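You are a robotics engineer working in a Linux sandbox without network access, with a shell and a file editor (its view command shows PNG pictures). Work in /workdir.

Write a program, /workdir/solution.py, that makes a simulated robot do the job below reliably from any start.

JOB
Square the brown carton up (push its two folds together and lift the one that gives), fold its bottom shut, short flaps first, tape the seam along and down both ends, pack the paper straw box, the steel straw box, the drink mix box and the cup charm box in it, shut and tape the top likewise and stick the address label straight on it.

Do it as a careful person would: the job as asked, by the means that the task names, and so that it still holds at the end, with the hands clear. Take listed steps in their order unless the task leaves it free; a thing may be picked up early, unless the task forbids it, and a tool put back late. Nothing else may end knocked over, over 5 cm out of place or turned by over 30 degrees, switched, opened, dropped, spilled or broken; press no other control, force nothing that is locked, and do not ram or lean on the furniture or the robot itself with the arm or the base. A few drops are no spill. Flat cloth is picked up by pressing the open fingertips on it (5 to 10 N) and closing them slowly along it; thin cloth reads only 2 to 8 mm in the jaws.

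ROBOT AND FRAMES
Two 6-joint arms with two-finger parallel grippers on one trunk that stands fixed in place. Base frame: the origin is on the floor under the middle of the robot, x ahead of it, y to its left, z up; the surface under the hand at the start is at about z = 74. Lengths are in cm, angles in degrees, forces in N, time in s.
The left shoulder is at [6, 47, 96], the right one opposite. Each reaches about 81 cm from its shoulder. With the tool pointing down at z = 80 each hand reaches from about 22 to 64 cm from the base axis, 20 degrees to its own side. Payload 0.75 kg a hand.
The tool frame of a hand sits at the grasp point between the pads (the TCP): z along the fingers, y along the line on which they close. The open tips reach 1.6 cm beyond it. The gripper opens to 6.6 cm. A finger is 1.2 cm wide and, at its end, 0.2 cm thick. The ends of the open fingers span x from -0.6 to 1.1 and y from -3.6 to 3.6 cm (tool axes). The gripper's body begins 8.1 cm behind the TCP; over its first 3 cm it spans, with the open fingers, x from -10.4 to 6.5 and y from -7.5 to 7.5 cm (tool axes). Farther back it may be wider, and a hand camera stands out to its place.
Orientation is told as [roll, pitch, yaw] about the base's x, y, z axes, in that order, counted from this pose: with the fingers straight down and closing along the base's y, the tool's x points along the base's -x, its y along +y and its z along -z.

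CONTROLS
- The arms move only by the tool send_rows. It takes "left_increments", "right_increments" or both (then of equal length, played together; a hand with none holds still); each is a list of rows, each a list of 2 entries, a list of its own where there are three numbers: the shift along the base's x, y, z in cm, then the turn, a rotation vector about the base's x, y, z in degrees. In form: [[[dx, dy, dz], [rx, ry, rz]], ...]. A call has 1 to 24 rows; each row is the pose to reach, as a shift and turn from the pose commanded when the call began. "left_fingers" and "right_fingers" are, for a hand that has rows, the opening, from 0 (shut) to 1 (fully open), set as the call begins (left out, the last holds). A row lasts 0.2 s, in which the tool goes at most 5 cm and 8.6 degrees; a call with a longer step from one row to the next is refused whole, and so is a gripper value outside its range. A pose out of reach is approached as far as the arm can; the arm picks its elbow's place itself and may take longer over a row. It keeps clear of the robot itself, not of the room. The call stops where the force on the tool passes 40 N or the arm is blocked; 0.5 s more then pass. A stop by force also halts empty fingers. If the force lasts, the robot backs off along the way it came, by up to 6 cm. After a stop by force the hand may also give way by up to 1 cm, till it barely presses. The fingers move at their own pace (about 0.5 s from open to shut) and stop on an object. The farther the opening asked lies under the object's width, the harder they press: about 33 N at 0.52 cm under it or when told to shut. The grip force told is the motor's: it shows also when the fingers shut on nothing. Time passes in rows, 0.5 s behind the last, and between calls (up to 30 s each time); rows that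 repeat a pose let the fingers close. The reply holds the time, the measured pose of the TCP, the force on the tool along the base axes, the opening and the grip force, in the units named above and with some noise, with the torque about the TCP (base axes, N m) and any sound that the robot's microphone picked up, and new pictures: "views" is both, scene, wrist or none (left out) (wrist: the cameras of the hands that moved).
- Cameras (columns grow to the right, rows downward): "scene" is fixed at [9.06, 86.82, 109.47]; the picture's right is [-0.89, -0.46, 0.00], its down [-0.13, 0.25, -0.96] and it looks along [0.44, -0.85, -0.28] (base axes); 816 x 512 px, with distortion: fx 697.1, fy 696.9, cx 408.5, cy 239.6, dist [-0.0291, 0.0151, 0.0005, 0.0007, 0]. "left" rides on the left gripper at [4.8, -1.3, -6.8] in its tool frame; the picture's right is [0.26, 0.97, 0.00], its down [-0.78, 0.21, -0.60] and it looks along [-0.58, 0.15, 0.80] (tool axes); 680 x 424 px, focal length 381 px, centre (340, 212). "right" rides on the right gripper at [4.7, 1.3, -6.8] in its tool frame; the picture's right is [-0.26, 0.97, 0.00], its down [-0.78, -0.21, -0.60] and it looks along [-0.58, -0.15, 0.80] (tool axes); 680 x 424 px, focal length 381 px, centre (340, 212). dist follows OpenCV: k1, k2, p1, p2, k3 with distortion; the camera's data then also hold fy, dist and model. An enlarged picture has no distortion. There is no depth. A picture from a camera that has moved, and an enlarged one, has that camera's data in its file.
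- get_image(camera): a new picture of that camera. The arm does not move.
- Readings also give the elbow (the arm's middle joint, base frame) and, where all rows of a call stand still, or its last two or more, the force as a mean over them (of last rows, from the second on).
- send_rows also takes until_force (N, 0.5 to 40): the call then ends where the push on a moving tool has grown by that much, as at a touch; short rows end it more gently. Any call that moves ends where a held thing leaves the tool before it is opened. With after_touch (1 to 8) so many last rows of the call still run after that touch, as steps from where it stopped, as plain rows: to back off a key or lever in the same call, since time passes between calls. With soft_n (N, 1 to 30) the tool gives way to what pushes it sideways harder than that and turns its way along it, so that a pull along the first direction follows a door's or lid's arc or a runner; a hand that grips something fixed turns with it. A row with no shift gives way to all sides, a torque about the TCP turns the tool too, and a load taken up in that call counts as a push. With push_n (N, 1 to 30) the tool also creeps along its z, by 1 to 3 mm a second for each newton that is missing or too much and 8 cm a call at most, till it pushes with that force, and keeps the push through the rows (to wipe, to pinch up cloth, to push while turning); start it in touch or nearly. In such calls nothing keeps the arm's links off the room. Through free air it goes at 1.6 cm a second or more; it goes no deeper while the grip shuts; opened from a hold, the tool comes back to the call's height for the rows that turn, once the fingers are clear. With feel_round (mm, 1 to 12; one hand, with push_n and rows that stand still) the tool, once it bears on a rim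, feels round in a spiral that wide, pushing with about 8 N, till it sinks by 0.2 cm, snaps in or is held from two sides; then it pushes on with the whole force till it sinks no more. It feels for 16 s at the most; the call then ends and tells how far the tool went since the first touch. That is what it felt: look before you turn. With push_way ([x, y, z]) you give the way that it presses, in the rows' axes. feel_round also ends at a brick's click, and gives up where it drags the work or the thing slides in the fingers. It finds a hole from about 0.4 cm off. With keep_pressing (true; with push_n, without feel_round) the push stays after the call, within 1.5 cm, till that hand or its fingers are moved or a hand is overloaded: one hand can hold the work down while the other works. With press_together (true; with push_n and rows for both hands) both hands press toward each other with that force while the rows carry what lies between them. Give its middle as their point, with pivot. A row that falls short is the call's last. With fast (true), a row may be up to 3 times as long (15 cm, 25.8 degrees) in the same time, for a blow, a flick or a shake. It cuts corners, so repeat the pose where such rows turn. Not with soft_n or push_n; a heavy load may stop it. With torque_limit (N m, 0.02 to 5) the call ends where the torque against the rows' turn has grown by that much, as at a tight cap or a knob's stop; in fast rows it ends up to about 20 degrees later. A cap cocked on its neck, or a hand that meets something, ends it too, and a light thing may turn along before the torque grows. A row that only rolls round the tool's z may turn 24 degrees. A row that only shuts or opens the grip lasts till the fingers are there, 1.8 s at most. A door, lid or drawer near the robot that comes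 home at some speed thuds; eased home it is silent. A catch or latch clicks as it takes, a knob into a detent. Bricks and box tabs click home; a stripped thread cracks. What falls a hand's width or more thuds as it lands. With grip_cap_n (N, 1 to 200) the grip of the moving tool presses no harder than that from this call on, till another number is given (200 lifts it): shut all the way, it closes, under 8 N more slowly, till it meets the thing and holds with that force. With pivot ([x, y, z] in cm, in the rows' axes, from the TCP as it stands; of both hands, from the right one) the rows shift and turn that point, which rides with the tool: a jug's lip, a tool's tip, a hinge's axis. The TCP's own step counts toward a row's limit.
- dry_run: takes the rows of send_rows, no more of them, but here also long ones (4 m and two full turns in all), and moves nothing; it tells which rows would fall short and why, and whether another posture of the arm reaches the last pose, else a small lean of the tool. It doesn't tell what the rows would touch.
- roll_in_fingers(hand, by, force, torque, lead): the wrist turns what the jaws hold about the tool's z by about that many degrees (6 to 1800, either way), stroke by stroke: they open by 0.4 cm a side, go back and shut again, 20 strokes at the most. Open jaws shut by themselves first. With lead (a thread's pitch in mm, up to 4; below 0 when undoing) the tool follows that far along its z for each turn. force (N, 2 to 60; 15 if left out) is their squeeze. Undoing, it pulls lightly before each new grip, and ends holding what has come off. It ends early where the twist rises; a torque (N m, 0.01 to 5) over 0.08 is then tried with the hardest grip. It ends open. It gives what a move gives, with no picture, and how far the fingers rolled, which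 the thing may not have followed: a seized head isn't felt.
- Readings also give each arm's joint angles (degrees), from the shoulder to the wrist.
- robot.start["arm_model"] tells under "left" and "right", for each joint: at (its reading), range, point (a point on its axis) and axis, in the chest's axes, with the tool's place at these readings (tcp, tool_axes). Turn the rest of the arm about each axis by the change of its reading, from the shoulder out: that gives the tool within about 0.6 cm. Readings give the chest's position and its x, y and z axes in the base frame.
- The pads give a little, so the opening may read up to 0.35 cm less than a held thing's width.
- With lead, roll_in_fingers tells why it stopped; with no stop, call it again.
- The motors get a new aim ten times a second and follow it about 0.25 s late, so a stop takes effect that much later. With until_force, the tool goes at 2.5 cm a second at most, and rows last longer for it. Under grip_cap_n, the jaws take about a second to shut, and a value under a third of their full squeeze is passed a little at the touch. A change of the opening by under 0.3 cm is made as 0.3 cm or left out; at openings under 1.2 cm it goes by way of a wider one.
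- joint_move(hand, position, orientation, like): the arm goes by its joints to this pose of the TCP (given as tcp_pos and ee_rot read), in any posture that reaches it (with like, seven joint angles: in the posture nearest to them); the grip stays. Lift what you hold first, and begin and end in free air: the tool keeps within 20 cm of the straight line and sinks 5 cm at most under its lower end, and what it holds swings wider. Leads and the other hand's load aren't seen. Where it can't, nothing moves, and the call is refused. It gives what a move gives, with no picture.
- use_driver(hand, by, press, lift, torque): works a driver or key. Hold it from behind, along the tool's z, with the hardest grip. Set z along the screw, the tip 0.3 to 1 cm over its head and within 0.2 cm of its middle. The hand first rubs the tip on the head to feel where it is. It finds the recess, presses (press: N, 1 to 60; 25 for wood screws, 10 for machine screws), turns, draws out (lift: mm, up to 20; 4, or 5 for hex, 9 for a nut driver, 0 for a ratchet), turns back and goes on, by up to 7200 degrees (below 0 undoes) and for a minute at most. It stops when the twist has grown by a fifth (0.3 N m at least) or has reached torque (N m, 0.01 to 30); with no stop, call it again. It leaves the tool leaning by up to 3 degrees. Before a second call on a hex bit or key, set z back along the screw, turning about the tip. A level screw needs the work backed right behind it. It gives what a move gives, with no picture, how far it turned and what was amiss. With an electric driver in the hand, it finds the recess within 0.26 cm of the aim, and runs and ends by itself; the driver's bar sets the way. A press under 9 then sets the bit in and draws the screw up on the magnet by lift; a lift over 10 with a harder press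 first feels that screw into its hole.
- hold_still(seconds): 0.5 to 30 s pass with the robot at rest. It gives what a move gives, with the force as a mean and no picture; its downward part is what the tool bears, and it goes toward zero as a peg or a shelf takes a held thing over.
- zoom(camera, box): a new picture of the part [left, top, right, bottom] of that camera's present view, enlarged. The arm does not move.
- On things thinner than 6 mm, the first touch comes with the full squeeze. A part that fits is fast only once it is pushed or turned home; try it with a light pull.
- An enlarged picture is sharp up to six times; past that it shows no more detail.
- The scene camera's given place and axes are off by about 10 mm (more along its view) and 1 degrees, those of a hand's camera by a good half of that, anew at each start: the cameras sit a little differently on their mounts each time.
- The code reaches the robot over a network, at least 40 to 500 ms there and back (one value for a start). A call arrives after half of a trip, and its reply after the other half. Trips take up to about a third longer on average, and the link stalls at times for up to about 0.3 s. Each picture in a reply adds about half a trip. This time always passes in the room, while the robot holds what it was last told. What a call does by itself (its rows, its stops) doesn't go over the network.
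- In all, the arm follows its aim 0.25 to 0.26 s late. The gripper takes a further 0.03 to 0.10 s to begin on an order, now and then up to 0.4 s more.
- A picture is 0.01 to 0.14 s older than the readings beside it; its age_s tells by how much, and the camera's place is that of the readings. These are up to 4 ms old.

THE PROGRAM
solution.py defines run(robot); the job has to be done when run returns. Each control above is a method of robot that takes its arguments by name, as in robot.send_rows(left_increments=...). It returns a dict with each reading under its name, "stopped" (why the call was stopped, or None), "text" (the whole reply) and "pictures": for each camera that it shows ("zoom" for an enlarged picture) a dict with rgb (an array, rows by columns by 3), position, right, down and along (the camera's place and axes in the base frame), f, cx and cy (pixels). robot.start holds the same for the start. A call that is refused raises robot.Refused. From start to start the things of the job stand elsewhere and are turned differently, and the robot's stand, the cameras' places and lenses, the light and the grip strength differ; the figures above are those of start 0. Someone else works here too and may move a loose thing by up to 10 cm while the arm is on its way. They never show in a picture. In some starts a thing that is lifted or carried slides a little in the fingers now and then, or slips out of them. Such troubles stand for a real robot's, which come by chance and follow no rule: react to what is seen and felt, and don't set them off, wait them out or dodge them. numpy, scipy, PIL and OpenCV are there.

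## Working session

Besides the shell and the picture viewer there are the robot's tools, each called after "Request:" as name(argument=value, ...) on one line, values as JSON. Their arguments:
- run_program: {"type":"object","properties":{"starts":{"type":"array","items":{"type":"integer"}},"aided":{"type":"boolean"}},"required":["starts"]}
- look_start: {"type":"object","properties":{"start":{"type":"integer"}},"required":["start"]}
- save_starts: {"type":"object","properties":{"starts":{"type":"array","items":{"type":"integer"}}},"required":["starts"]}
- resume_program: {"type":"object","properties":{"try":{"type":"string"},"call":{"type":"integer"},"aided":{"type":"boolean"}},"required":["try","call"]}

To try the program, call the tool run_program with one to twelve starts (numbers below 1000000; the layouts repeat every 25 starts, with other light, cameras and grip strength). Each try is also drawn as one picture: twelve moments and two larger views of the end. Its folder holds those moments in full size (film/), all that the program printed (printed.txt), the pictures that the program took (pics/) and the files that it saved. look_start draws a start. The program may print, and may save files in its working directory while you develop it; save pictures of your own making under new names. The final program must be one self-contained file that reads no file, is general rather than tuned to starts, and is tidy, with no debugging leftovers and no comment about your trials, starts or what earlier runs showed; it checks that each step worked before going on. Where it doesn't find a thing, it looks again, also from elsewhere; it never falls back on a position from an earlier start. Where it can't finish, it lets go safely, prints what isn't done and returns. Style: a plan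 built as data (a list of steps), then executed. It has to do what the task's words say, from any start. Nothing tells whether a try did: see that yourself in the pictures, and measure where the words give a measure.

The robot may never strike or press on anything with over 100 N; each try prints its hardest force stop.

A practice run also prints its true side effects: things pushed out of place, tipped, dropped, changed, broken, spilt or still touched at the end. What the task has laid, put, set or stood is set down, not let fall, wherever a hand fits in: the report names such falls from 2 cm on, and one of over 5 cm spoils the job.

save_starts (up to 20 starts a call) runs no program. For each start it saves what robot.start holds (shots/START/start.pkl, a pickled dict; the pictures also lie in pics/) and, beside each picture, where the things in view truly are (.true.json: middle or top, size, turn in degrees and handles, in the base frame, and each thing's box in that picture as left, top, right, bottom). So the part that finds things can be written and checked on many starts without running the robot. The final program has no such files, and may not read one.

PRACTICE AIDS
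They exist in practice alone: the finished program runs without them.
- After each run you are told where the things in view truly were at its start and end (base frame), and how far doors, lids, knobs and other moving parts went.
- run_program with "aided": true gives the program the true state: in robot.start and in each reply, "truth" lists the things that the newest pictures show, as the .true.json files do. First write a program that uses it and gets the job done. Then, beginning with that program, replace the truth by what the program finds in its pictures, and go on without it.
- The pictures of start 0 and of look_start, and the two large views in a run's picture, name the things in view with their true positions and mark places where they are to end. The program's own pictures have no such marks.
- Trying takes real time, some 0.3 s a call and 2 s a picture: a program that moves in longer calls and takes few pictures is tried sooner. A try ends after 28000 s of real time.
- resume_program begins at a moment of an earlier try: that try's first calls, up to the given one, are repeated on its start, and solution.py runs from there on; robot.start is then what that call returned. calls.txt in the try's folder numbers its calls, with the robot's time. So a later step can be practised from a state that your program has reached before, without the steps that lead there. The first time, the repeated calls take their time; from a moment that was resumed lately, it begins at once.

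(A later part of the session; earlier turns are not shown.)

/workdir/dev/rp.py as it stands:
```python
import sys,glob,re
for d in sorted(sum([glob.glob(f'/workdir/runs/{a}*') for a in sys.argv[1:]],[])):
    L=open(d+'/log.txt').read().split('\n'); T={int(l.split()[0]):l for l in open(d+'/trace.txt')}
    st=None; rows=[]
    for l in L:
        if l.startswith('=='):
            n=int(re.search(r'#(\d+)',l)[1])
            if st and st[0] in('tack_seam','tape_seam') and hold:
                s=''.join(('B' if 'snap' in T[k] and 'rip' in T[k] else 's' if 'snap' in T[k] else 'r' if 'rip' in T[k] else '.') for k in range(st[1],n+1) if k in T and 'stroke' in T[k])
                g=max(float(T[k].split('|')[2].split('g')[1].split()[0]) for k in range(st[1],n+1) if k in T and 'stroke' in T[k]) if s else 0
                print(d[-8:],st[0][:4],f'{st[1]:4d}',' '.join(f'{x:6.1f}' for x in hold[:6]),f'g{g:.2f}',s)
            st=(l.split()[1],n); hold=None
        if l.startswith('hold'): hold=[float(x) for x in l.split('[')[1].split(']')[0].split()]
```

```bash
cd /workdir; grep -n -A14 "== take_gun" runs/111_start316/log.txt | cut -c1-220 | head -60; ls runs/111_start316 | head -60; awk -F'#' '{print}' runs/111_start316/trace.txt | sed -n '205,212p' | cut -c1-300
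```

```text
42:== take_gun #204 cpu=21
43-hover #206 sup=0.47 p=[ 44.9 -46.4  76.9] yaw=42.7
44-  the gun's handle is not between the fingers
45-TROUBLE #210 the gun's handle is not between the fingers
46-  true p=[ 37.9 -18.   85.9] yaw=91 ez=-1.00 o=90 b=41,86,40,86
47-== withdraw #211 cpu=21
48-== review #214 cpu=21
49-carton #218 sup=0.62 p=[ 38.3 -18.   85.8] yaw=91 ez=-1.00 o=89 b=41,84,41,88 ERR=[ 0.4  0.  -0.1][-0.  0.  0.] o-1 
50-== check_tape #218 cpu=27
51-carton #222 sup=0.63 p=[ 38.3 -18.   85.8] yaw=91 ez=-1.00 o=89 b=41,84,41,88 ERR=[ 0.4  0.  -0.1][-0.  0.  0.] o-1 
52-0.06/0.31 0.29/0.31 0.35/0.30 0.31/0.30 0.19/0.30 0.14/0.31 0.20/0.32 0.35/0.32 0.36/0.32 0.36/0.37 0.36/0.33 0.30/0.33 0.31/0.32 0.32/0.33   bare left [(-10, 5), (-8, 5), (-6, 5), (-4, 5), (-2, 5), (0, 5), (2, 5), (4
53-0.27/0.24 0.33/0.25 0.36/0.30 0.36/0.33 0.17/0.32 0.20/0.33 0.24/0.32 0.32/0.32 0.37/0.31 0.38/0.32 0.21/0.33 0.17/0.17 0.18/0.18 0.19/0.19   bare right [(-10, 5), (-6, 5), (-4, 5), (-2, 5), (0, 5), (2, 5), (4, 5), (6
54-0.24/0.30 0.28/0.29 0.28/0.29 0.27/0.29 0.27/0.30 0.27/0.29 0.28/0.29 0.38/0.29 0.39/0.28 0.39/0.34 0.31/0.34 0.32/0.31 0.32/0.31   bare left [(-10, 5), (-6, 5), (-4, 5), (-2, 5), (0, 5), (2, 5), (4, 5), (10, 5), (-11
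55-0.28/0.24 0.38/0.34 0.31/0.34 0.32/0.33 0.33/0.34 0.33/0.33 0.33/0.33 0.33/0.32 0.18/0.18 0.19/0.18 0.18/0.18   bare right [(-10, 5), (-6, 5), (-4, 5), (-2, 5), (0, 5), (2, 5), (4, 5), (10, 5), (-11, 4), (-11, 3), (-1
56-0.32/0.26 0.34/0.27 0.32/0.29 0.12/0.30 0.14/0.31 0.05/0.32 0.33/0.32 0.36/0.34 0.32/0.33 0.31/0.33 0.31/0.33   bare left [(-10, 5), (-6, 5), (-4, 5), (-2, 5), (0, 5), (2, 5), (4, 5), (10, 5), (-11, 4), (-11, 3), (-11
--
62:== take_gun #237 cpu=28
63-hover #240 sup=0.52 p=[ 44.9 -46.5  76.9] yaw=43.5
64-  the gun's handle is not between the fingers
65-TROUBLE #244 the gun's handle is not between the fingers
66-  true p=[ 37.9 -18.   85.9] yaw=91 ez=-1.00 o=90 b=41,86,40,88
67-== withdraw #245 cpu=29
68-== review #248 cpu=29
69-carton #252 sup=0.61 p=[ 38.3 -18.   85.8] yaw=91 ez=-1.00 o=89 b=41,83,41,89 ERR=[ 0.4  0.  -0.1][-0.  0.  0.] o-1 
70-== check_tape #252 cpu=35
71-carton #256 sup=0.61 p=[ 38.3 -18.   85.8] yaw=91 ez=-1.00 o=89 b=41,83,41,89 ERR=[ 0.4  0.  -0.1][-0.  0.  0.] o-1 
72-0.07/0.32 0.30/0.31 0.33/0.31 0.30/0.31 0.19/0.30 0.10/0.31 0.13/0.33 0.35/0.32 0.35/0.32 0.37/0.36 0.37/0.34 0.31/0.33 0.32/0.33 0.32/0.33   bare left [(-10, 5), (-8, 5), (-6, 5), (-4, 5), (-2, 5), (0, 5), (2, 5), (4
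73-0.28/0.24 0.32/0.26 0.37/0.29 0.37/0.33 0.07/0.33 0.13/0.33 0.18/0.32 0.33/0.32 0.37/0.32 0.37/0.32 0.23/0.33 0.18/0.18 0.19/0.19 0.19/0.19   bare right [(-10, 5), (-8, 5), (-6, 5), (-4, 5), (-2, 5), (0, 5), (2, 5), (
74-0.27/0.31 0.29/0.31 0.29/0.30 0.28/0.30 0.28/0.30 0.29/0.30 0.29/0.30 0.30/0.29 0.40/0.30 0.38/0.27 0.39/0.34 0.32/0.35 0.31/0.35 0.31/0.35   bare left [(-10, 5), (-8, 5), (-6, 5), (-4, 5), (-2, 5), (0, 5), (2, 5), (4
75-0.27/0.23 0.33/0.28 0.37/0.34 0.30/0.34 0.31/0.34 0.32/0.34 0.33/0.32 0.33/0.33 0.32/0.32 0.18/0.17 0.18/0.18 0.19/0.18   bare right [(-10, 5), (-8, 5), (-6, 5), (-4, 5), (-2, 5), (0, 5), (2, 5), (4, 5), (10, 5), (-11
76-0.31/0.25 0.31/0.26 0.33/0.28 0.32/0.28 0.06/0.30 0.08/0.31 0.05/0.31 0.33/0.34 0.36/0.33 0.32/0.31 0.31/0.32 0.31/0.32   bare left [(-10, 5), (-8, 5), (-6, 5), (-4, 5), (-2, 5), (0, 5), (2, 5), (4, 5), (10, 5), (-11,
--
82:== take_gun #270 cpu=36
83-hover #273 sup=0.43 p=[ 44.9 -46.5  76.9] yaw=43.8
84-  the gun's handle is not between the fingers
85-TROUBLE #278 the gun's handle is not between the fingers
86-  true p=[ 37.9 -18.   85.9] yaw=91 ez=-1.00 o=90 b=41,86,40,89
87-== withdraw #279 cpu=36
88-== review #282 cpu=36
89-carton #286 sup=0.62 p=[ 38.3 -18.   85.8] yaw=91 ez=-1.00 o=89 b=41,82,40,89 ERR=[ 0.4  0.  -0.1][-0.  0.  0.] o-1 
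90-== check_tape #286 cpu=41
91-carton #290 sup=0.68 p=[ 38.3 -18.   85.8] yaw=91 ez=-1.00 o=89 b=41,82,40,89 ERR=[ 0.4  0.  -0.1][-0.  0.  0.] o-1 
92-0.06/0.31 0.30/0.32 0.34/0.31 0.31/0.31 0.22/0.31 0.20/0.31 0.23/0.32 0.34/0.32 0.37/0.33 0.34/0.38 0.36/0.33 0.31/0.33 0.31/0.33 0.31/0.33   bare left [(-10, 5), (-8, 5), (-6, 5), (-4, 5), (-2, 5), (0, 5), (2, 5), (4
93-0.27/0.24 0.32/0.25 0.36/0.28 0.36/0.33 0.09/0.33 0.11/0.33 0.22/0.33 0.30/0.32 0.38/0.32 0.37/0.32 0.23/0.33 0.18/0.18 0.19/0.19 0.18/0.19   bare right [(-10, 5), (-8, 5), (-6, 5), (-4, 5), (-2, 5), (0, 5), (2, 5), (
94-0.27/0.31 0.29/0.30 0.28/0.29 0.28/0.30 0.27/0.29 0.29/0.30 0.29/0.30 0.29/0.29 0.38/0.29 0.38/0.27 0.38/0.34 0.32/0.35 0.31/0.36 0.33/0.35   bare left [(-10, 5), (-8, 5), (-6, 5), (-4, 5), (-2, 5), (0, 5), (2, 5), (4
95-0.27/0.23 0.32/0.29 0.37/0.34 0.30/0.34 0.31/0.33 0.32/0.33 0.33/0.32 0.33/0.33 0.33/0.32 0.17/0.17 0.18/0.18 0.18/0.18   bare right [(-10, 5), (-8, 5), (-6, 5), (-4, 5), (-2, 5), (0, 5), (2, 5), (4, 5), (10, 5), (-11
96-0.32/0.25 0.30/0.26 0.34/0.28 0.33/0.28 0.18/0.29 0.15/0.31 0.02/0.31 0.33/0.33 0.34/0.34 0.30/0.32 0.31/0.31 0.31/0.32   bare left [(-10, 5), (-8, 5), (-6, 5), (-4, 5), (-2, 5), (0, 5), (2, 5), (4, 5), (10, 5), (-11,
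--
102:== take_gun #304 cpu=42
103-hover #307 sup=0.45 p=[ 44.7 -46.4  76.9] yaw=39.7
104-  the gun's handle is not between the fingers
105-TROUBLE #311 the gun's handle is not between the fingers
106-  true p=[ 37.9 -18.   85.9] yaw=91 ez=-1.00 o=90 b=41,86,40,86
107-== withdraw #312 cpu=42
108-== review #315 cpu=42
109-carton #319 sup=0.59 p=[ 38.3 -18.   85.8] yaw=91 ez=-1.00 o=89 b=40,82,39,86 ERR=[ 0.4  0.  -0.1][-0.  0.  0.] o-1 lb-4
110-== check_tape #319 cpu=46
111-carton #323 sup=0.69 p=[ 38.2 -18.   85.8] yaw=91 ez=-1.00 o=89 b=40,82,39,86 ERR=[ 0.4  0.1 -0.1][-0.  0. -0.] o-1 lb-4
112-0.08/0.31 0.29/0.31 0.34/0.30 0.32/0.30 0.24/0.30 0.22/0.31 0.21/0.32 0.33/0.33 0.36/0.33 0.35/0.38 0.37/0.34 0.30/0.33 0.32/0.34 0.31/0.32   bare left [(-10, 5), (-8, 5), (-6, 5), (-4, 5), (-2, 5), (0, 5), (2, 5), (
113-0.29/0.24 0.33/0.27 0.37/0.31 0.36/0.33 0.21/0.33 0.15/0.33 0.20/0.32 0.30/0.32 0.38/0.31 0.37/0.32 0.19/0.33 0.17/0.18 0.18/0.18 0.18/0.19   bare right [(-10, 5), (-8, 5), (-6, 5), (-4, 5), (-2, 5), (0, 5), (2, 5), 
calls.txt
ck_0000_calibrate.pkl
ck_0044_survey.pkl
ck_0058_align.pkl
ck_0074_open_carton.pkl
ck_0094_square_carton.pkl
ck_0111_stand_carton.pkl
ck_0132_fold_short_flaps.pkl
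ck_0132_slide_carton.pkl
ck_0147_fold_long_flaps.pkl
ck_0184_crease_long_flaps.pkl
ck_0184_slide_carton.pkl
ck_0204_take_gun.pkl
ck_0211_withdraw.pkl
ck_0214_review.pkl
ck_0218_check_tape.pkl
ck_0237_slide_carton.pkl
ck_0237_take_gun.pkl
ck_0245_withdraw.pkl
ck_0248_review.pkl
ck_0252_check_tape.pkl
ck_0270_slide_carton.pkl
ck_0270_take_gun.pkl
ck_0279_withdraw.pkl
ck_0282_review.pkl
ck_0286_check_tape.pkl
ck_0304_slide_carton.pkl
ck_0304_take_gun.pkl
ck_0312_withdraw.pkl
ck_0315_review.pkl
ck_0319_check_tape.pkl
ck_0337_slide_carton.pkl
ck_0337_take_gun.pkl
ck_0344_withdraw.pkl
ck_0347_park.pkl
film
film.png
log.txt
pics
printed.txt
solution.py
t224.png
t226.png
t228.png
t230.png
t233.png
t236.png
t258.png
t260.png
t262.png
t264.png
t266.png
t269.png
t292.png
t294.png
t296.png
t298.png
t300.png
t303.png
t325.png
285 send travel:375 look:869 | [ 24.8   2.8 117.3] F[ 5 -8  3] g6.6 | [ 24.5 -38.2 117.5] F[ 1 -2 -7] g6.58
287 send travel:375 look:869 | [ 24.7   2.8 117.3] F[ 4 -6  2] g6.6 | [ 24.4 -38.2 117.7] F[ 1 -1 -4] g6.58
289 send travel:375 look:869 | [ 24.7   2.8 117.3] F[ 4 -5  1] g6.6 | [ 24.4 -38.2 117.7] F[ 2 -2  0] g6.58
291 send travel:375 look:869 | [ 38.9   4.  108.6] F[-11   7  -2] g6.6 | [ 24.4 -38.1 117.7] F[ 2 -1  1] g6.58
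293 send travel:375 look:869 | [ 39.    3.9 108.6] F[-10   6  -2] g6.6 | [ 38.5 -39.1 108.3] F[-10   1  -5] g6.58
295 send travel:375 look:869 | [ 28.7   4.4 104.8] F[ 8 -7  1] g6.6 | [ 38.6 -39.1 108.3] F[-8  0 -4] g6.58
297 send travel:375 look:869 | [ 28.7   4.4 104.8] F[ 8 -7  0] g6.6 | [ 28.2 -39.9 104.4] F[ 7 -2  3] g6.58
299 send travel:375 look:869 | [ 43.8  -1.5 112.7] F[-12   9  -5] g6.6 | [ 28.1 -39.9 104.3] F[ 6 -1  1] g6.58
```

```bash
cd /workdir; grep -n -A16 "== take_box cup" runs/111_start312/log.txt | cut -c1-220 | head -50; python3 dev/rp.py 111 | cut -c1-200
```

```text
100:== take_box cup charm box #440 cpu=37
101-hover #445 sup=0.85 p=[43.8 16.2 75.9] yaw=-5.4
102-   >> #449 stopped in row 3 (left hand): the force on the tool passed its limit at 41 N (the readings are from after the stop); the commanded pose is now the measured one
103-  a move was stopped: stopped in row 3 (left hand): the force on the tool passed its limit at 41 N (the readings are from after the stop); the commanded pose is now the measured one
104-TROUBLE #449 a move was stopped: stopped in row 3 (left hand): the force on the tool passed its limit at 41 N (the readings are from after the stop); the commanded pose is now the measured one
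105-  true p=[41.2 -1.9 79. ] yaw=90 ez=1.00 o=90 b=90,90,90,90 t=-56,14,-56,0
106-== withdraw #450 cpu=38
107-== review #453 cpu=38
108-carton #457 sup=0.81 p=[40.3 -1.8 79. ] yaw=91 ez=1.00 o=90 b=90,90,91,90 t=-56,11,-55,2 ERR=[-0.9  0.2 -0. ][-0.  0.  0.] o-0 
109-== check_packed cup charm box #457 cpu=43
110-cup charm box #459 sup=0.03 p=[40.4 -2.4 79.4] yaw=-97.3  err=[ -4.1 -18.4   3.5] -2.3
111-cup charm box #461 sup=0.06 p=[29.9  6.8 79.4] yaw=-55.7  err=[-14.6  -9.2   3.5] 39.3
112-cup charm box #463 sup=0.26 p=[41.4  3.8 79.4] yaw=-91.7  err=[ -3.1 -12.2   3.5] 3.3
113-cup charm box #465 sup=0.12 p=[40.4 -4.5 79.4] yaw=-89.5  err=[ -4.1 -20.5   3.5] 5.5
114-  the cup charm box is not seen in the carton
115-TROUBLE #465 the cup charm box is not seen in the carton
116-  true p=[41.2 -2.  79. ] yaw=90 ez=1.00 o=90 b=90,90,91,90 t=-56,8,-56,0
117:== take_box cup charm box #466 cpu=44
118-hover #470 sup=0.88 p=[43.8 16.2 75.9] yaw=-5.2
119-== stow_box cup charm box #475 cpu=44
120-glance #477 sup=0.72 p=[40.3 -1.8 79. ] yaw=90 ez=1.00 o=90 b=90,90,91,90 t=-56,11,-55,2 ERR=[-0.9  0.2 -0. ][-0.  0.  0.] o-0 
121-  gap 4.37 [-0.2  0.3  0. ]
122-== check_packed cup charm box #483 cpu=45
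123-cup charm box #485 sup=0.77 p=[37.  -1.7 79.4] yaw=-90.4  err=[-0.9  0.2  0. ] -0.4
124-fold the top shut
125-== slide_carton -1 2.6 #485 cpu=45
126-== fold_short_flaps top #485 cpu=45
127-glance #489 sup=0.48 p=[40.4 -1.8 79. ] yaw=91 ez=1.00 o=91 b=90,90,91,90 t=-56,11,-55,2 ERR=[-0.8  0.2 -0. ][-0.  0.  1.] o1 
128-carton #501 sup=0.78 p=[40.3 -1.8 79. ] yaw=90 ez=1.00 o=89 b=90,90,91,90 t=-56,67,-55,78 ERR=[-1.   0.1 -0. ][ 0.  0. -0.] o-1 
129-== fold_long_flaps top #501 cpu=48
130-glance #506 sup=0.31 p=[40.4 -1.6 79. ] yaw=90 ez=1.00 o=90 b=90,90,91,90 t=-56,67,-55,78 ERR=[-0.9  0.3 -0. ][ 0.  0. -0.] o-0 
131-glance #506 sup=0.27 p=[40.4 -2.5 79. ] yaw=90 ez=1.00 o=87 b=90,90,91,90 t=-56,67,-55,78 ERR=[-0.8 -0.6 -0. ][ 0.  0. -1.] o-3 
132-carton #536 sup=0.65 p=[39.6 -2.1 79. ] yaw=92 ez=1.00 o=91 b=90,90,91,90 t=32,85,30,85 ERR=[-1.   0.3 -0. ][ 0. -0. -1.] o-1 
133-== crease_long_flaps top #536 cpu=52
start300 tack  205   -9.5   -1.4   -1.0    0.1  105.5   -0.2 g2.30 ..r.rrr....r.rr
start300 tape  244   -9.6   -1.2   -0.9   -0.2  104.4    3.2 g2.30 ..r.rr...r....rrrrrr....r.rr
start300 tack  551   -9.6   -1.5   -1.0    0.9   99.2   -0.1 g2.30 ..rrrrr....r.rB
start300 tape  588   -9.4   -1.3   -1.0   -0.4   99.0    3.4 g2.35 ..r.Br......r.rrrrrr....r.rr
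start301 tack  212   -9.8   -1.5   -0.8   -0.1  109.2   -0.3 g2.30 ..r.rrr....r.rr
start301 tape  251   -9.8   -1.2   -0.9   -1.0  108.1    3.4 g2.30 ....rr...r....rrrrrr...r....
start301 tack  580   -9.7   -1.5   -0.9   -0.3  105.0    0.0 g2.30 ..r.rrr....r.rB
start301 tape  617   -9.8   -1.2   -0.9   -1.2  105.5    3.2 g2.32 ...rBr......r.rrrrrr....r.r.
start303 tack  212  -10.0   -1.6   -0.6   -0.4  100.1   -0.4 g2.29 ..r.rrr....r.rr
start303 tape  249   -9.9   -1.3   -0.5   -1.2   99.6    2.9 g2.32 ....rr...r....rrrrrr....r.rr
start303 tack  610   -9.9   -1.6   -0.7   -0.6  102.4   -0.3 g2.30 ..r.rrr....r.rB
start303 tape  647  -10.0   -1.3   -0.4   -1.3  101.6    2.7 g2.42 ...rBr......r.rrrrrr....r.rB
start305 tack  215   -9.2   -1.5   -0.3    0.3   97.9    0.2 g2.30 ..r.rrr....r.rr
start305 tape  253   -9.4   -1.2   -0.1   -1.4   97.1    3.1 g2.30 ...rrr......r.rrrrrr....r...
start305 tack  577   -9.3   -1.4   -0.5   -0.1  103.5   -0.4 g2.30 ..r.rrr....r.rB
start305 tape  614   -9.4   -1.2   -0.6   -1.4  102.5    3.3 g2.31 ...rBr...r....rrrrrr....r.rr
start306 tack  219   -9.4   -1.4   -1.0    0.5  111.9    0.6 g2.31 ..r.rrr....r..r
start306 tape  257   -9.6   -1.2   -1.2   -1.4  110.7    3.6 g2.38 ....rr...r....rrrrrr....r.rr
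start306 tack  570   -9.5   -1.5   -0.9    0.7  109.4   -0.1 g2.31 ..r.rrr....r.rB
start306 tape  607   -9.7   -1.2   -1.0   -0.4  109.5    3.0 g2.62 ..r.Br......r.rrrrrr....r.rB
start308 tack  203   -9.6   -1.6   -0.8    0.1  111.0   -0.3 g2.31 ..r.rrr....r.rr
start308 tape  241   -9.6   -1.2   -1.0   -1.8  111.1    3.3 g2.52 ....rr...r....rrrrrr....r...
start308 tack  552   -9.4   -1.5   -1.0   -0.2  113.8    0.1 g2.31 ..r.rrr....r.rr
start308 tape  589   -9.5   -1.2   -0.9   -1.7  113.1    3.2 g2.86 ..rrBr......r..rrrrr..r.r.rB
start310 tack  208   -9.7   -1.5   -1.1   -0.7  114.4   -0.2 g2.31 ..r.rrr....r.r.
start310 tape  249   -9.7   -1.2   -1.5   -2.3  113.1    3.3 g2.37 ....rr......r..rrrrr....r...
start310 tack  555   -9.7   -1.5   -1.3   -0.6  110.1   -0.1 g2.31 ..r.rrr....r.rB
start310 tape  592  -10.3   -1.4   -1.4   -1.0  113.3    1.7 g2.50 ..r.Br...r....rrrrrr....r.rB
start312 tack  211   -9.6   -1.4   -0.5    0.2  109.2   -0.0 g2.31 ..r.rrr....r.rr
start312 tape  250   -9.8   -1.0   -0.5   -2.1  108.8    3.0 g2.37 ....rr......r.rrrrrr....r...
start312 tack  577   -9.5   -1.3   -0.5   -0.4  110.2   -0.0 g2.31 ..r.rrr....r.rB
start312 tape  614  -10.0   -1.2   -0.6   -2.2  108.4    2.5 g2.56 ...rrr...r....rrrrrr....r.rB
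start313 tack  224   -9.2   -1.4   -0.7    0.0  100.0    0.3 g2.28 ..r.rrr....r.rr
start313 tape  262   -9.5   -1.0   -0.8   -1.5   99.5    3.5 g2.28 ...rrr...r....rrrrrr.......r
start313 tack  612   -9.6   -1.4   -1.2   -0.5  107.5   -0.1 g2.28 ..r.rrr....r.rB
start313 tape  649   -9.5   -1.1   -1.4   -0.9  106.7    2.4 g2.32 ..rBBr......r.rrrrrr....r...
start319 tack  210   -9.6   -1.4   -1.2   -0.0  111.3    0.3 g2.28 ..r.rrr....rrrr
start319 tape  246  -10.1   -1.3   -1.4   -0.2  114.2    1.5 g2.32 ....rr...r....rrrrrr...r..rr
start319 tack  579   -9.3   -1.4   -1.4   -0.4  110.9   -0.4 g2.28 ..r.rrr....r.rB
start319 tape  614   -9.1   -1.5   -1.0   -0.8  109.4    1.2 g2.30 ..r.Br...r....rrrrrr....r.rB
start324 tack  205   -9.3   -1.4   -1.1   -0.1  109.0   -0.4 g2.30 ..r.rrr....r.r.
start324 tape  241   -9.5   -1.1   -1.2   -1.8  107.2    3.5 g2.32 ....rr......r.rrrrrr....r...
start324 tack  582   -9.1   -1.5   -0.7   -0.3  100.7   -0.2 g2.30 ..r.rr.....r.rB
start324 tape  619   -9.1   -1.0   -0.8   -1.4  101.3    3.4 g2.32 ....rr.......rr.rrrr....r...
```

```bash
cd /workdir; head -24 runs/111_start316/log.txt | cut -c1-200; ls runs/111_start316/pics | head -70 | tr '\n' ' '; ls runs/111_start316/*.jpg; sed -n '1,400p' runs/111_start312/trace.txt | grep -n "^44[3-9]\|^45[0-2]" | cut -c1-220; grep "^44[3-9]\|^45[0-2]" runs/111_start312/trace.txt | cut -c1-220
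```

```text
find the things
== calibrate #0 cpu=0
flat carton #3 sup=0.60 p=[43.4 -3.  74. ] yaw=-0.9
cal #44 sup=0.90 numbers=[ 0.07 -0.07  1.02  0.25  0.12  0.06  0.49  0.47 -0.48 -1.49 -0.48  1.17  0.08  0.05  0.37 -0.1  -0.07  0.04 -0.12  0.79 -1.25  0.91  0.75  3.92  0.86  0.15  0.7 ]
== survey #44 cpu=6
label #46 sup=0.90 p=[ 52.6 -26.2  81.5] yaw=3.9  err=[0.4 0.2 0. ] -0.1
tape gun #48 sup=0.60 p=[ 45.  -46.5  76.9] yaw=42.5  err=[ 2.1 -2.6  0. ] -42.5
steel straw box #51 sup=0.93 p=[47.2 38.2 75.6] yaw=-5.4  err=[0.4 0.  0. ] -0.4
paper straw box #53 sup=0.60 p=[48.  45.4 76. ] yaw=-5.6  err=[0.5 0.  0. ] -0.6
drink mix box #55 sup=0.76 p=[51.7 30.4 76.2] yaw=-5.4  err=[ 0.4 -0.   0. ] -0.4
cup charm box #57 sup=0.62 p=[41.3 31.3 75.9] yaw=-4.3  err=[ 0.3 -0.   0. ] 0.7
square the carton up
== align #58 cpu=7
glance #61 sup=0.86 p=[44.3 -2.8 74.6] yaw=90 ez=0.00 o=2  ERR=[ 0.3  0.1 -0.1][-0. -0. -0.] o-0 
carton #74 sup=0.97 p=[39.2  4.1 74.6] yaw=90 ez=0.00 o=2  ERR=[ 0.3  0.1 -0. ][-0.  0. -0.] o0 
== open_carton #74 cpu=8
glance #78 sup=0.43 p=[39.   4.1 74.6] yaw=90 ez=0.00 o=2  ERR=[ 0.1  0.1 -0. ][-0. -0. -1.] o0 
span 29 35.99465957957722 34.531717685390646
carton #94 sup=0.91 p=[48.1  3.2 77.7] yaw=90 ez=0.00 o=29  ERR=[ 0.2  0.1 -0. ][-0.  0. -0.] o0 
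== square_carton #94 cpu=9
glance #98 sup=0.66 p=[47.9  3.3 77.6] yaw=90 ez=0.00 o=27  ERR=[ 0.1  0.2 -0.1][-0. -0. -0.] o-1 
carton #111 sup=0.81 p=[48.4  9.4 81.4] yaw=92 ez=0.00 o=88  ERR=[ 0.4 -0.  -0. ][-0.  0. -0.] o1 
stand it bottom up
== stand_carton #111 cpu=10
000_left.json 000_left.png 000_right.json 000_right.png 000_scene.json 000_scene.png 004_left.json 004_left.png 008_left.json 008_left.png 011_left.json 011_left.png 017_left.json 017_left.png 021_left.json 021_left.png 025_left.json 025_left.png 028_left.json 028_left.png 032_left.json 032_left.png 041_right.json 041_right.png 043_right.json 043_right.png 046_right.json 046_right.png 050_right.json 050_right.png 053_right.json 053_right.png 055_right.json 055_right.png 058_right.json 058_right.png 063_right.json 063_right.png 066_right.json 066_right.png 069_left.json 069_left.png 072_left.json 072_left.png 074_left.json 074_left.png 076_left.json 076_left.png 080_left.json 080_left.png 081_right.json 081_right.png 093_left.json 093_left.png 096_right.json 096_right.png 100_left.json 100_left.png 101_right.json 101_right.png 117_left.json 117_left.png 119_right.json 119_right.png 123_left.json 123_left.png 124_right.json 124_right.png 137_left.json 137_left.png runs/111_start316/v0003_001_flat.jpg
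runs/111_start316/v0044_002_cal.jpg
runs/111_start316/v0044_003_cal.jpg
runs/111_start316/v0044_004_cal.jpg
runs/111_start316/v0044_005_cal.jpg
runs/111_start316/v0044_006_cal.jpg
runs/111_start316/v0044_007_cal.jpg
runs/111_start316/v0044_008_cal.jpg
runs/111_start316/v0044_009_cal.jpg
runs/111_start316/v0044_010_cal.jpg
runs/111_start316/v0044_011_cal.jpg
runs/111_start316/v0044_012_cal.jpg
runs/111_start316/v0044_013_cal.jpg
runs/111_start316/v0044_014_cal.jpg
runs/111_start316/v0044_015_cal.jpg
runs/111_start316/v0046_016_label.jpg
runs/111_start316/v0048_017_tape.jpg
runs/111_start316/v0051_018_steel.jpg
runs/111_start316/v0053_019_paper.jpg
runs/111_start316/v0055_020_drink.jpg
runs/111_start316/v0057_021_cup.jpg
runs/111_start316/v0061_022_glance.jpg
runs/111_start316/v0061_023_glance.jpg
runs/111_start316/v0074_024_carton.jpg
runs/111_start316/v0074_025_carton.jpg
runs/111_start316/v0078_026_glance.jpg
runs/111_start316/v0078_027_glance.jpg
runs/111_start316/v0094_028_carton.jpg
runs/111_start316/v0094_029_carton.jpg
runs/111_start316/v0098_030_glance.jpg
runs/111_start316/v0098_031_glance.jpg
runs/111_start316/v0111_032_carton.jpg
runs/111_start316/v0111_033_carton.jpg
runs/111_start316/v0116_034_glance.jpg
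runs/111_start316/v0116_035_glance.jpg
runs/111_start316/v0132_036_carton.jpg
runs/111_start316/v0132_037_carton.jpg
runs/111_start316/v0135_038_glance.jpg
runs/111_start316/v0135_039_glance.jpg
runs/111_start316/v0147_040_carton.jpg
runs/111_start316/v0147_041_carton.jpg
runs/111_start316/v0151_042_glance.jpg
runs/111_start316/v0151_043_glance.jpg
runs/111_start316/v0151_044_glance.jpg
runs/111_start316/v0151_045_glance.jpg
runs/111_start316/v0155_046_carton.jpg
runs/111_start316/v0155_047_carton.jpg
runs/111_start316/v0184_048_carton.jpg
runs/111_start316/v0184_049_carton.jpg
runs/111_start316/v0188_050_glance.jpg
runs/111_start316/v0188_051_glance.jpg
runs/111_start316/v0204_052_carton.jpg
runs/111_start316/v0204_053_carton.jpg
runs/111_start316/v0206_054_hover.jpg
runs/111_start316/v0218_055_carton.jpg
runs/111_start316/v0218_056_carton.jpg
runs/111_start316/v0222_057_carton.jpg
runs/111_start316/v0222_058_carton.jpg
runs/111_start316/v0240_059_hover.jpg
runs/111_start316/v0252_060_carton.jpg
runs/111_start316/v0252_061_carton.jpg
runs/111_start316/v0256_062_carton.jpg
runs/111_start316/v0256_063_carton.jpg
runs/111_start316/v0273_064_hover.jpg
runs/111_start316/v0286_065_carton.jpg
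runs/111_start316/v0286_066_carton.jpg
runs/111_start316/v0290_067_carton.jpg
runs/111_start316/v0290_068_carton.jpg
runs/111_start316/v0307_069_hover.jpg
runs/111_start316/v0319_070_carton.jpg
runs/111_start316/v0319_071_carton.jpg
runs/111_start316/v0323_072_carton.jpg
runs/111_start316/v0323_073_carton.jpg
runs/111_start316/v0340_074_hover.jpg
runs/111_start316/x0211_trouble.jpg
runs/111_start316/x0237_trouble.jpg
runs/111_start316/x0245_trouble.jpg
runs/111_start316/x0270_trouble.jpg
runs/111_start316/x0279_trouble.jpg
runs/111_start316/x0304_trouble.jpg
runs/111_start316/x0312_trouble.jpg
runs/111_start316/x0337_trouble.jpg
runs/111_start316/x0344_trouble.jpg
348:443 send travel:375 hover:997 | [39.1 12.  95. ] F[  9 -11   1] g6.59 | [ 26.6 -20.9 111.3] F[0 0 0] g6.57
349:444 send travel:375 hover:997 | [36.7 15.6 90.6] F[ 2 -3  4] g6.59 | [ 26.6 -20.9 111.3] F[ 0 -1  1] g6.57
350:446 send take_box:1689 works:1923 | [44.1 14.2 82.9] F[-10   6  14] g6.59 | [ 26.6 -20.9 111.3] F[0 0 1] g6.57
351:447 send settle:410 take_box:1690 | [44.2 14.  82.8] F[-4 -3 25] g6.59 | [ 26.6 -20.9 111.3] F[ 0  1 -1] g6.57
352:448 send settle:410 take_box:1690 | [44.2 14.  82.8] F[-8 -2 35] g6.59 | [ 26.6 -20.9 111.3] F[1 1 0] g6.57
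353:449 send take_box:1691 works:1923 | [44.2 13.4 82.7] F[-3  0  1] g6.59 | [ 26.6 -20.9 111.3] F[0 0 0] g6.57 stopped in row 3 (left hand): the force on the tool passed i
354:451 send withdraw:1903 works:1923 | [44.3 13.6 82.9] F[-1  1 -6] g6.59 | [ 26.6 -20.9 111.3] F[-1  0  0] g6.57
355:452 send withdraw:1905 works:1923 | [43.6 13.6 96. ] F[ 0  1 -5] g6.59 | [ 26.6 -20.9 111.3] F[0 0 1] g6.57
443 send travel:375 hover:997 | [39.1 12.  95. ] F[  9 -11   1] g6.59 | [ 26.6 -20.9 111.3] F[0 0 0] g6.57
444 send travel:375 hover:997 | [36.7 15.6 90.6] F[ 2 -3  4] g6.59 | [ 26.6 -20.9 111.3] F[ 0 -1  1] g6.57
446 send take_box:1689 works:1923 | [44.1 14.2 82.9] F[-10   6  14] g6.59 | [ 26.6 -20.9 111.3] F[0 0 1] g6.57
447 send settle:410 take_box:1690 | [44.2 14.  82.8] F[-4 -3 25] g6.59 | [ 26.6 -20.9 111.3] F[ 0  1 -1] g6.57
448 send settle:410 take_box:1690 | [44.2 14.  82.8] F[-8 -2 35] g6.59 | [ 26.6 -20.9 111.3] F[1 1 0] g6.57
449 send take_box:1691 works:1923 | [44.2 13.4 82.7] F[-3  0  1] g6.59 | [ 26.6 -20.9 111.3] F[0 0 0] g6.57 stopped in row 3 (left hand): the force on the tool passed i
451 send withdraw:1903 works:1923 | [44.3 13.6 82.9] F[-1  1 -6] g6.59 | [ 26.6 -20.9 111.3] F[-1  0  0] g6.57
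452 send withdraw:1905 works:1923 | [43.6 13.6 96. ] F[ 0  1 -5] g6.59 | [ 26.6 -20.9 111.3] F[0 0 1] g6.57
```

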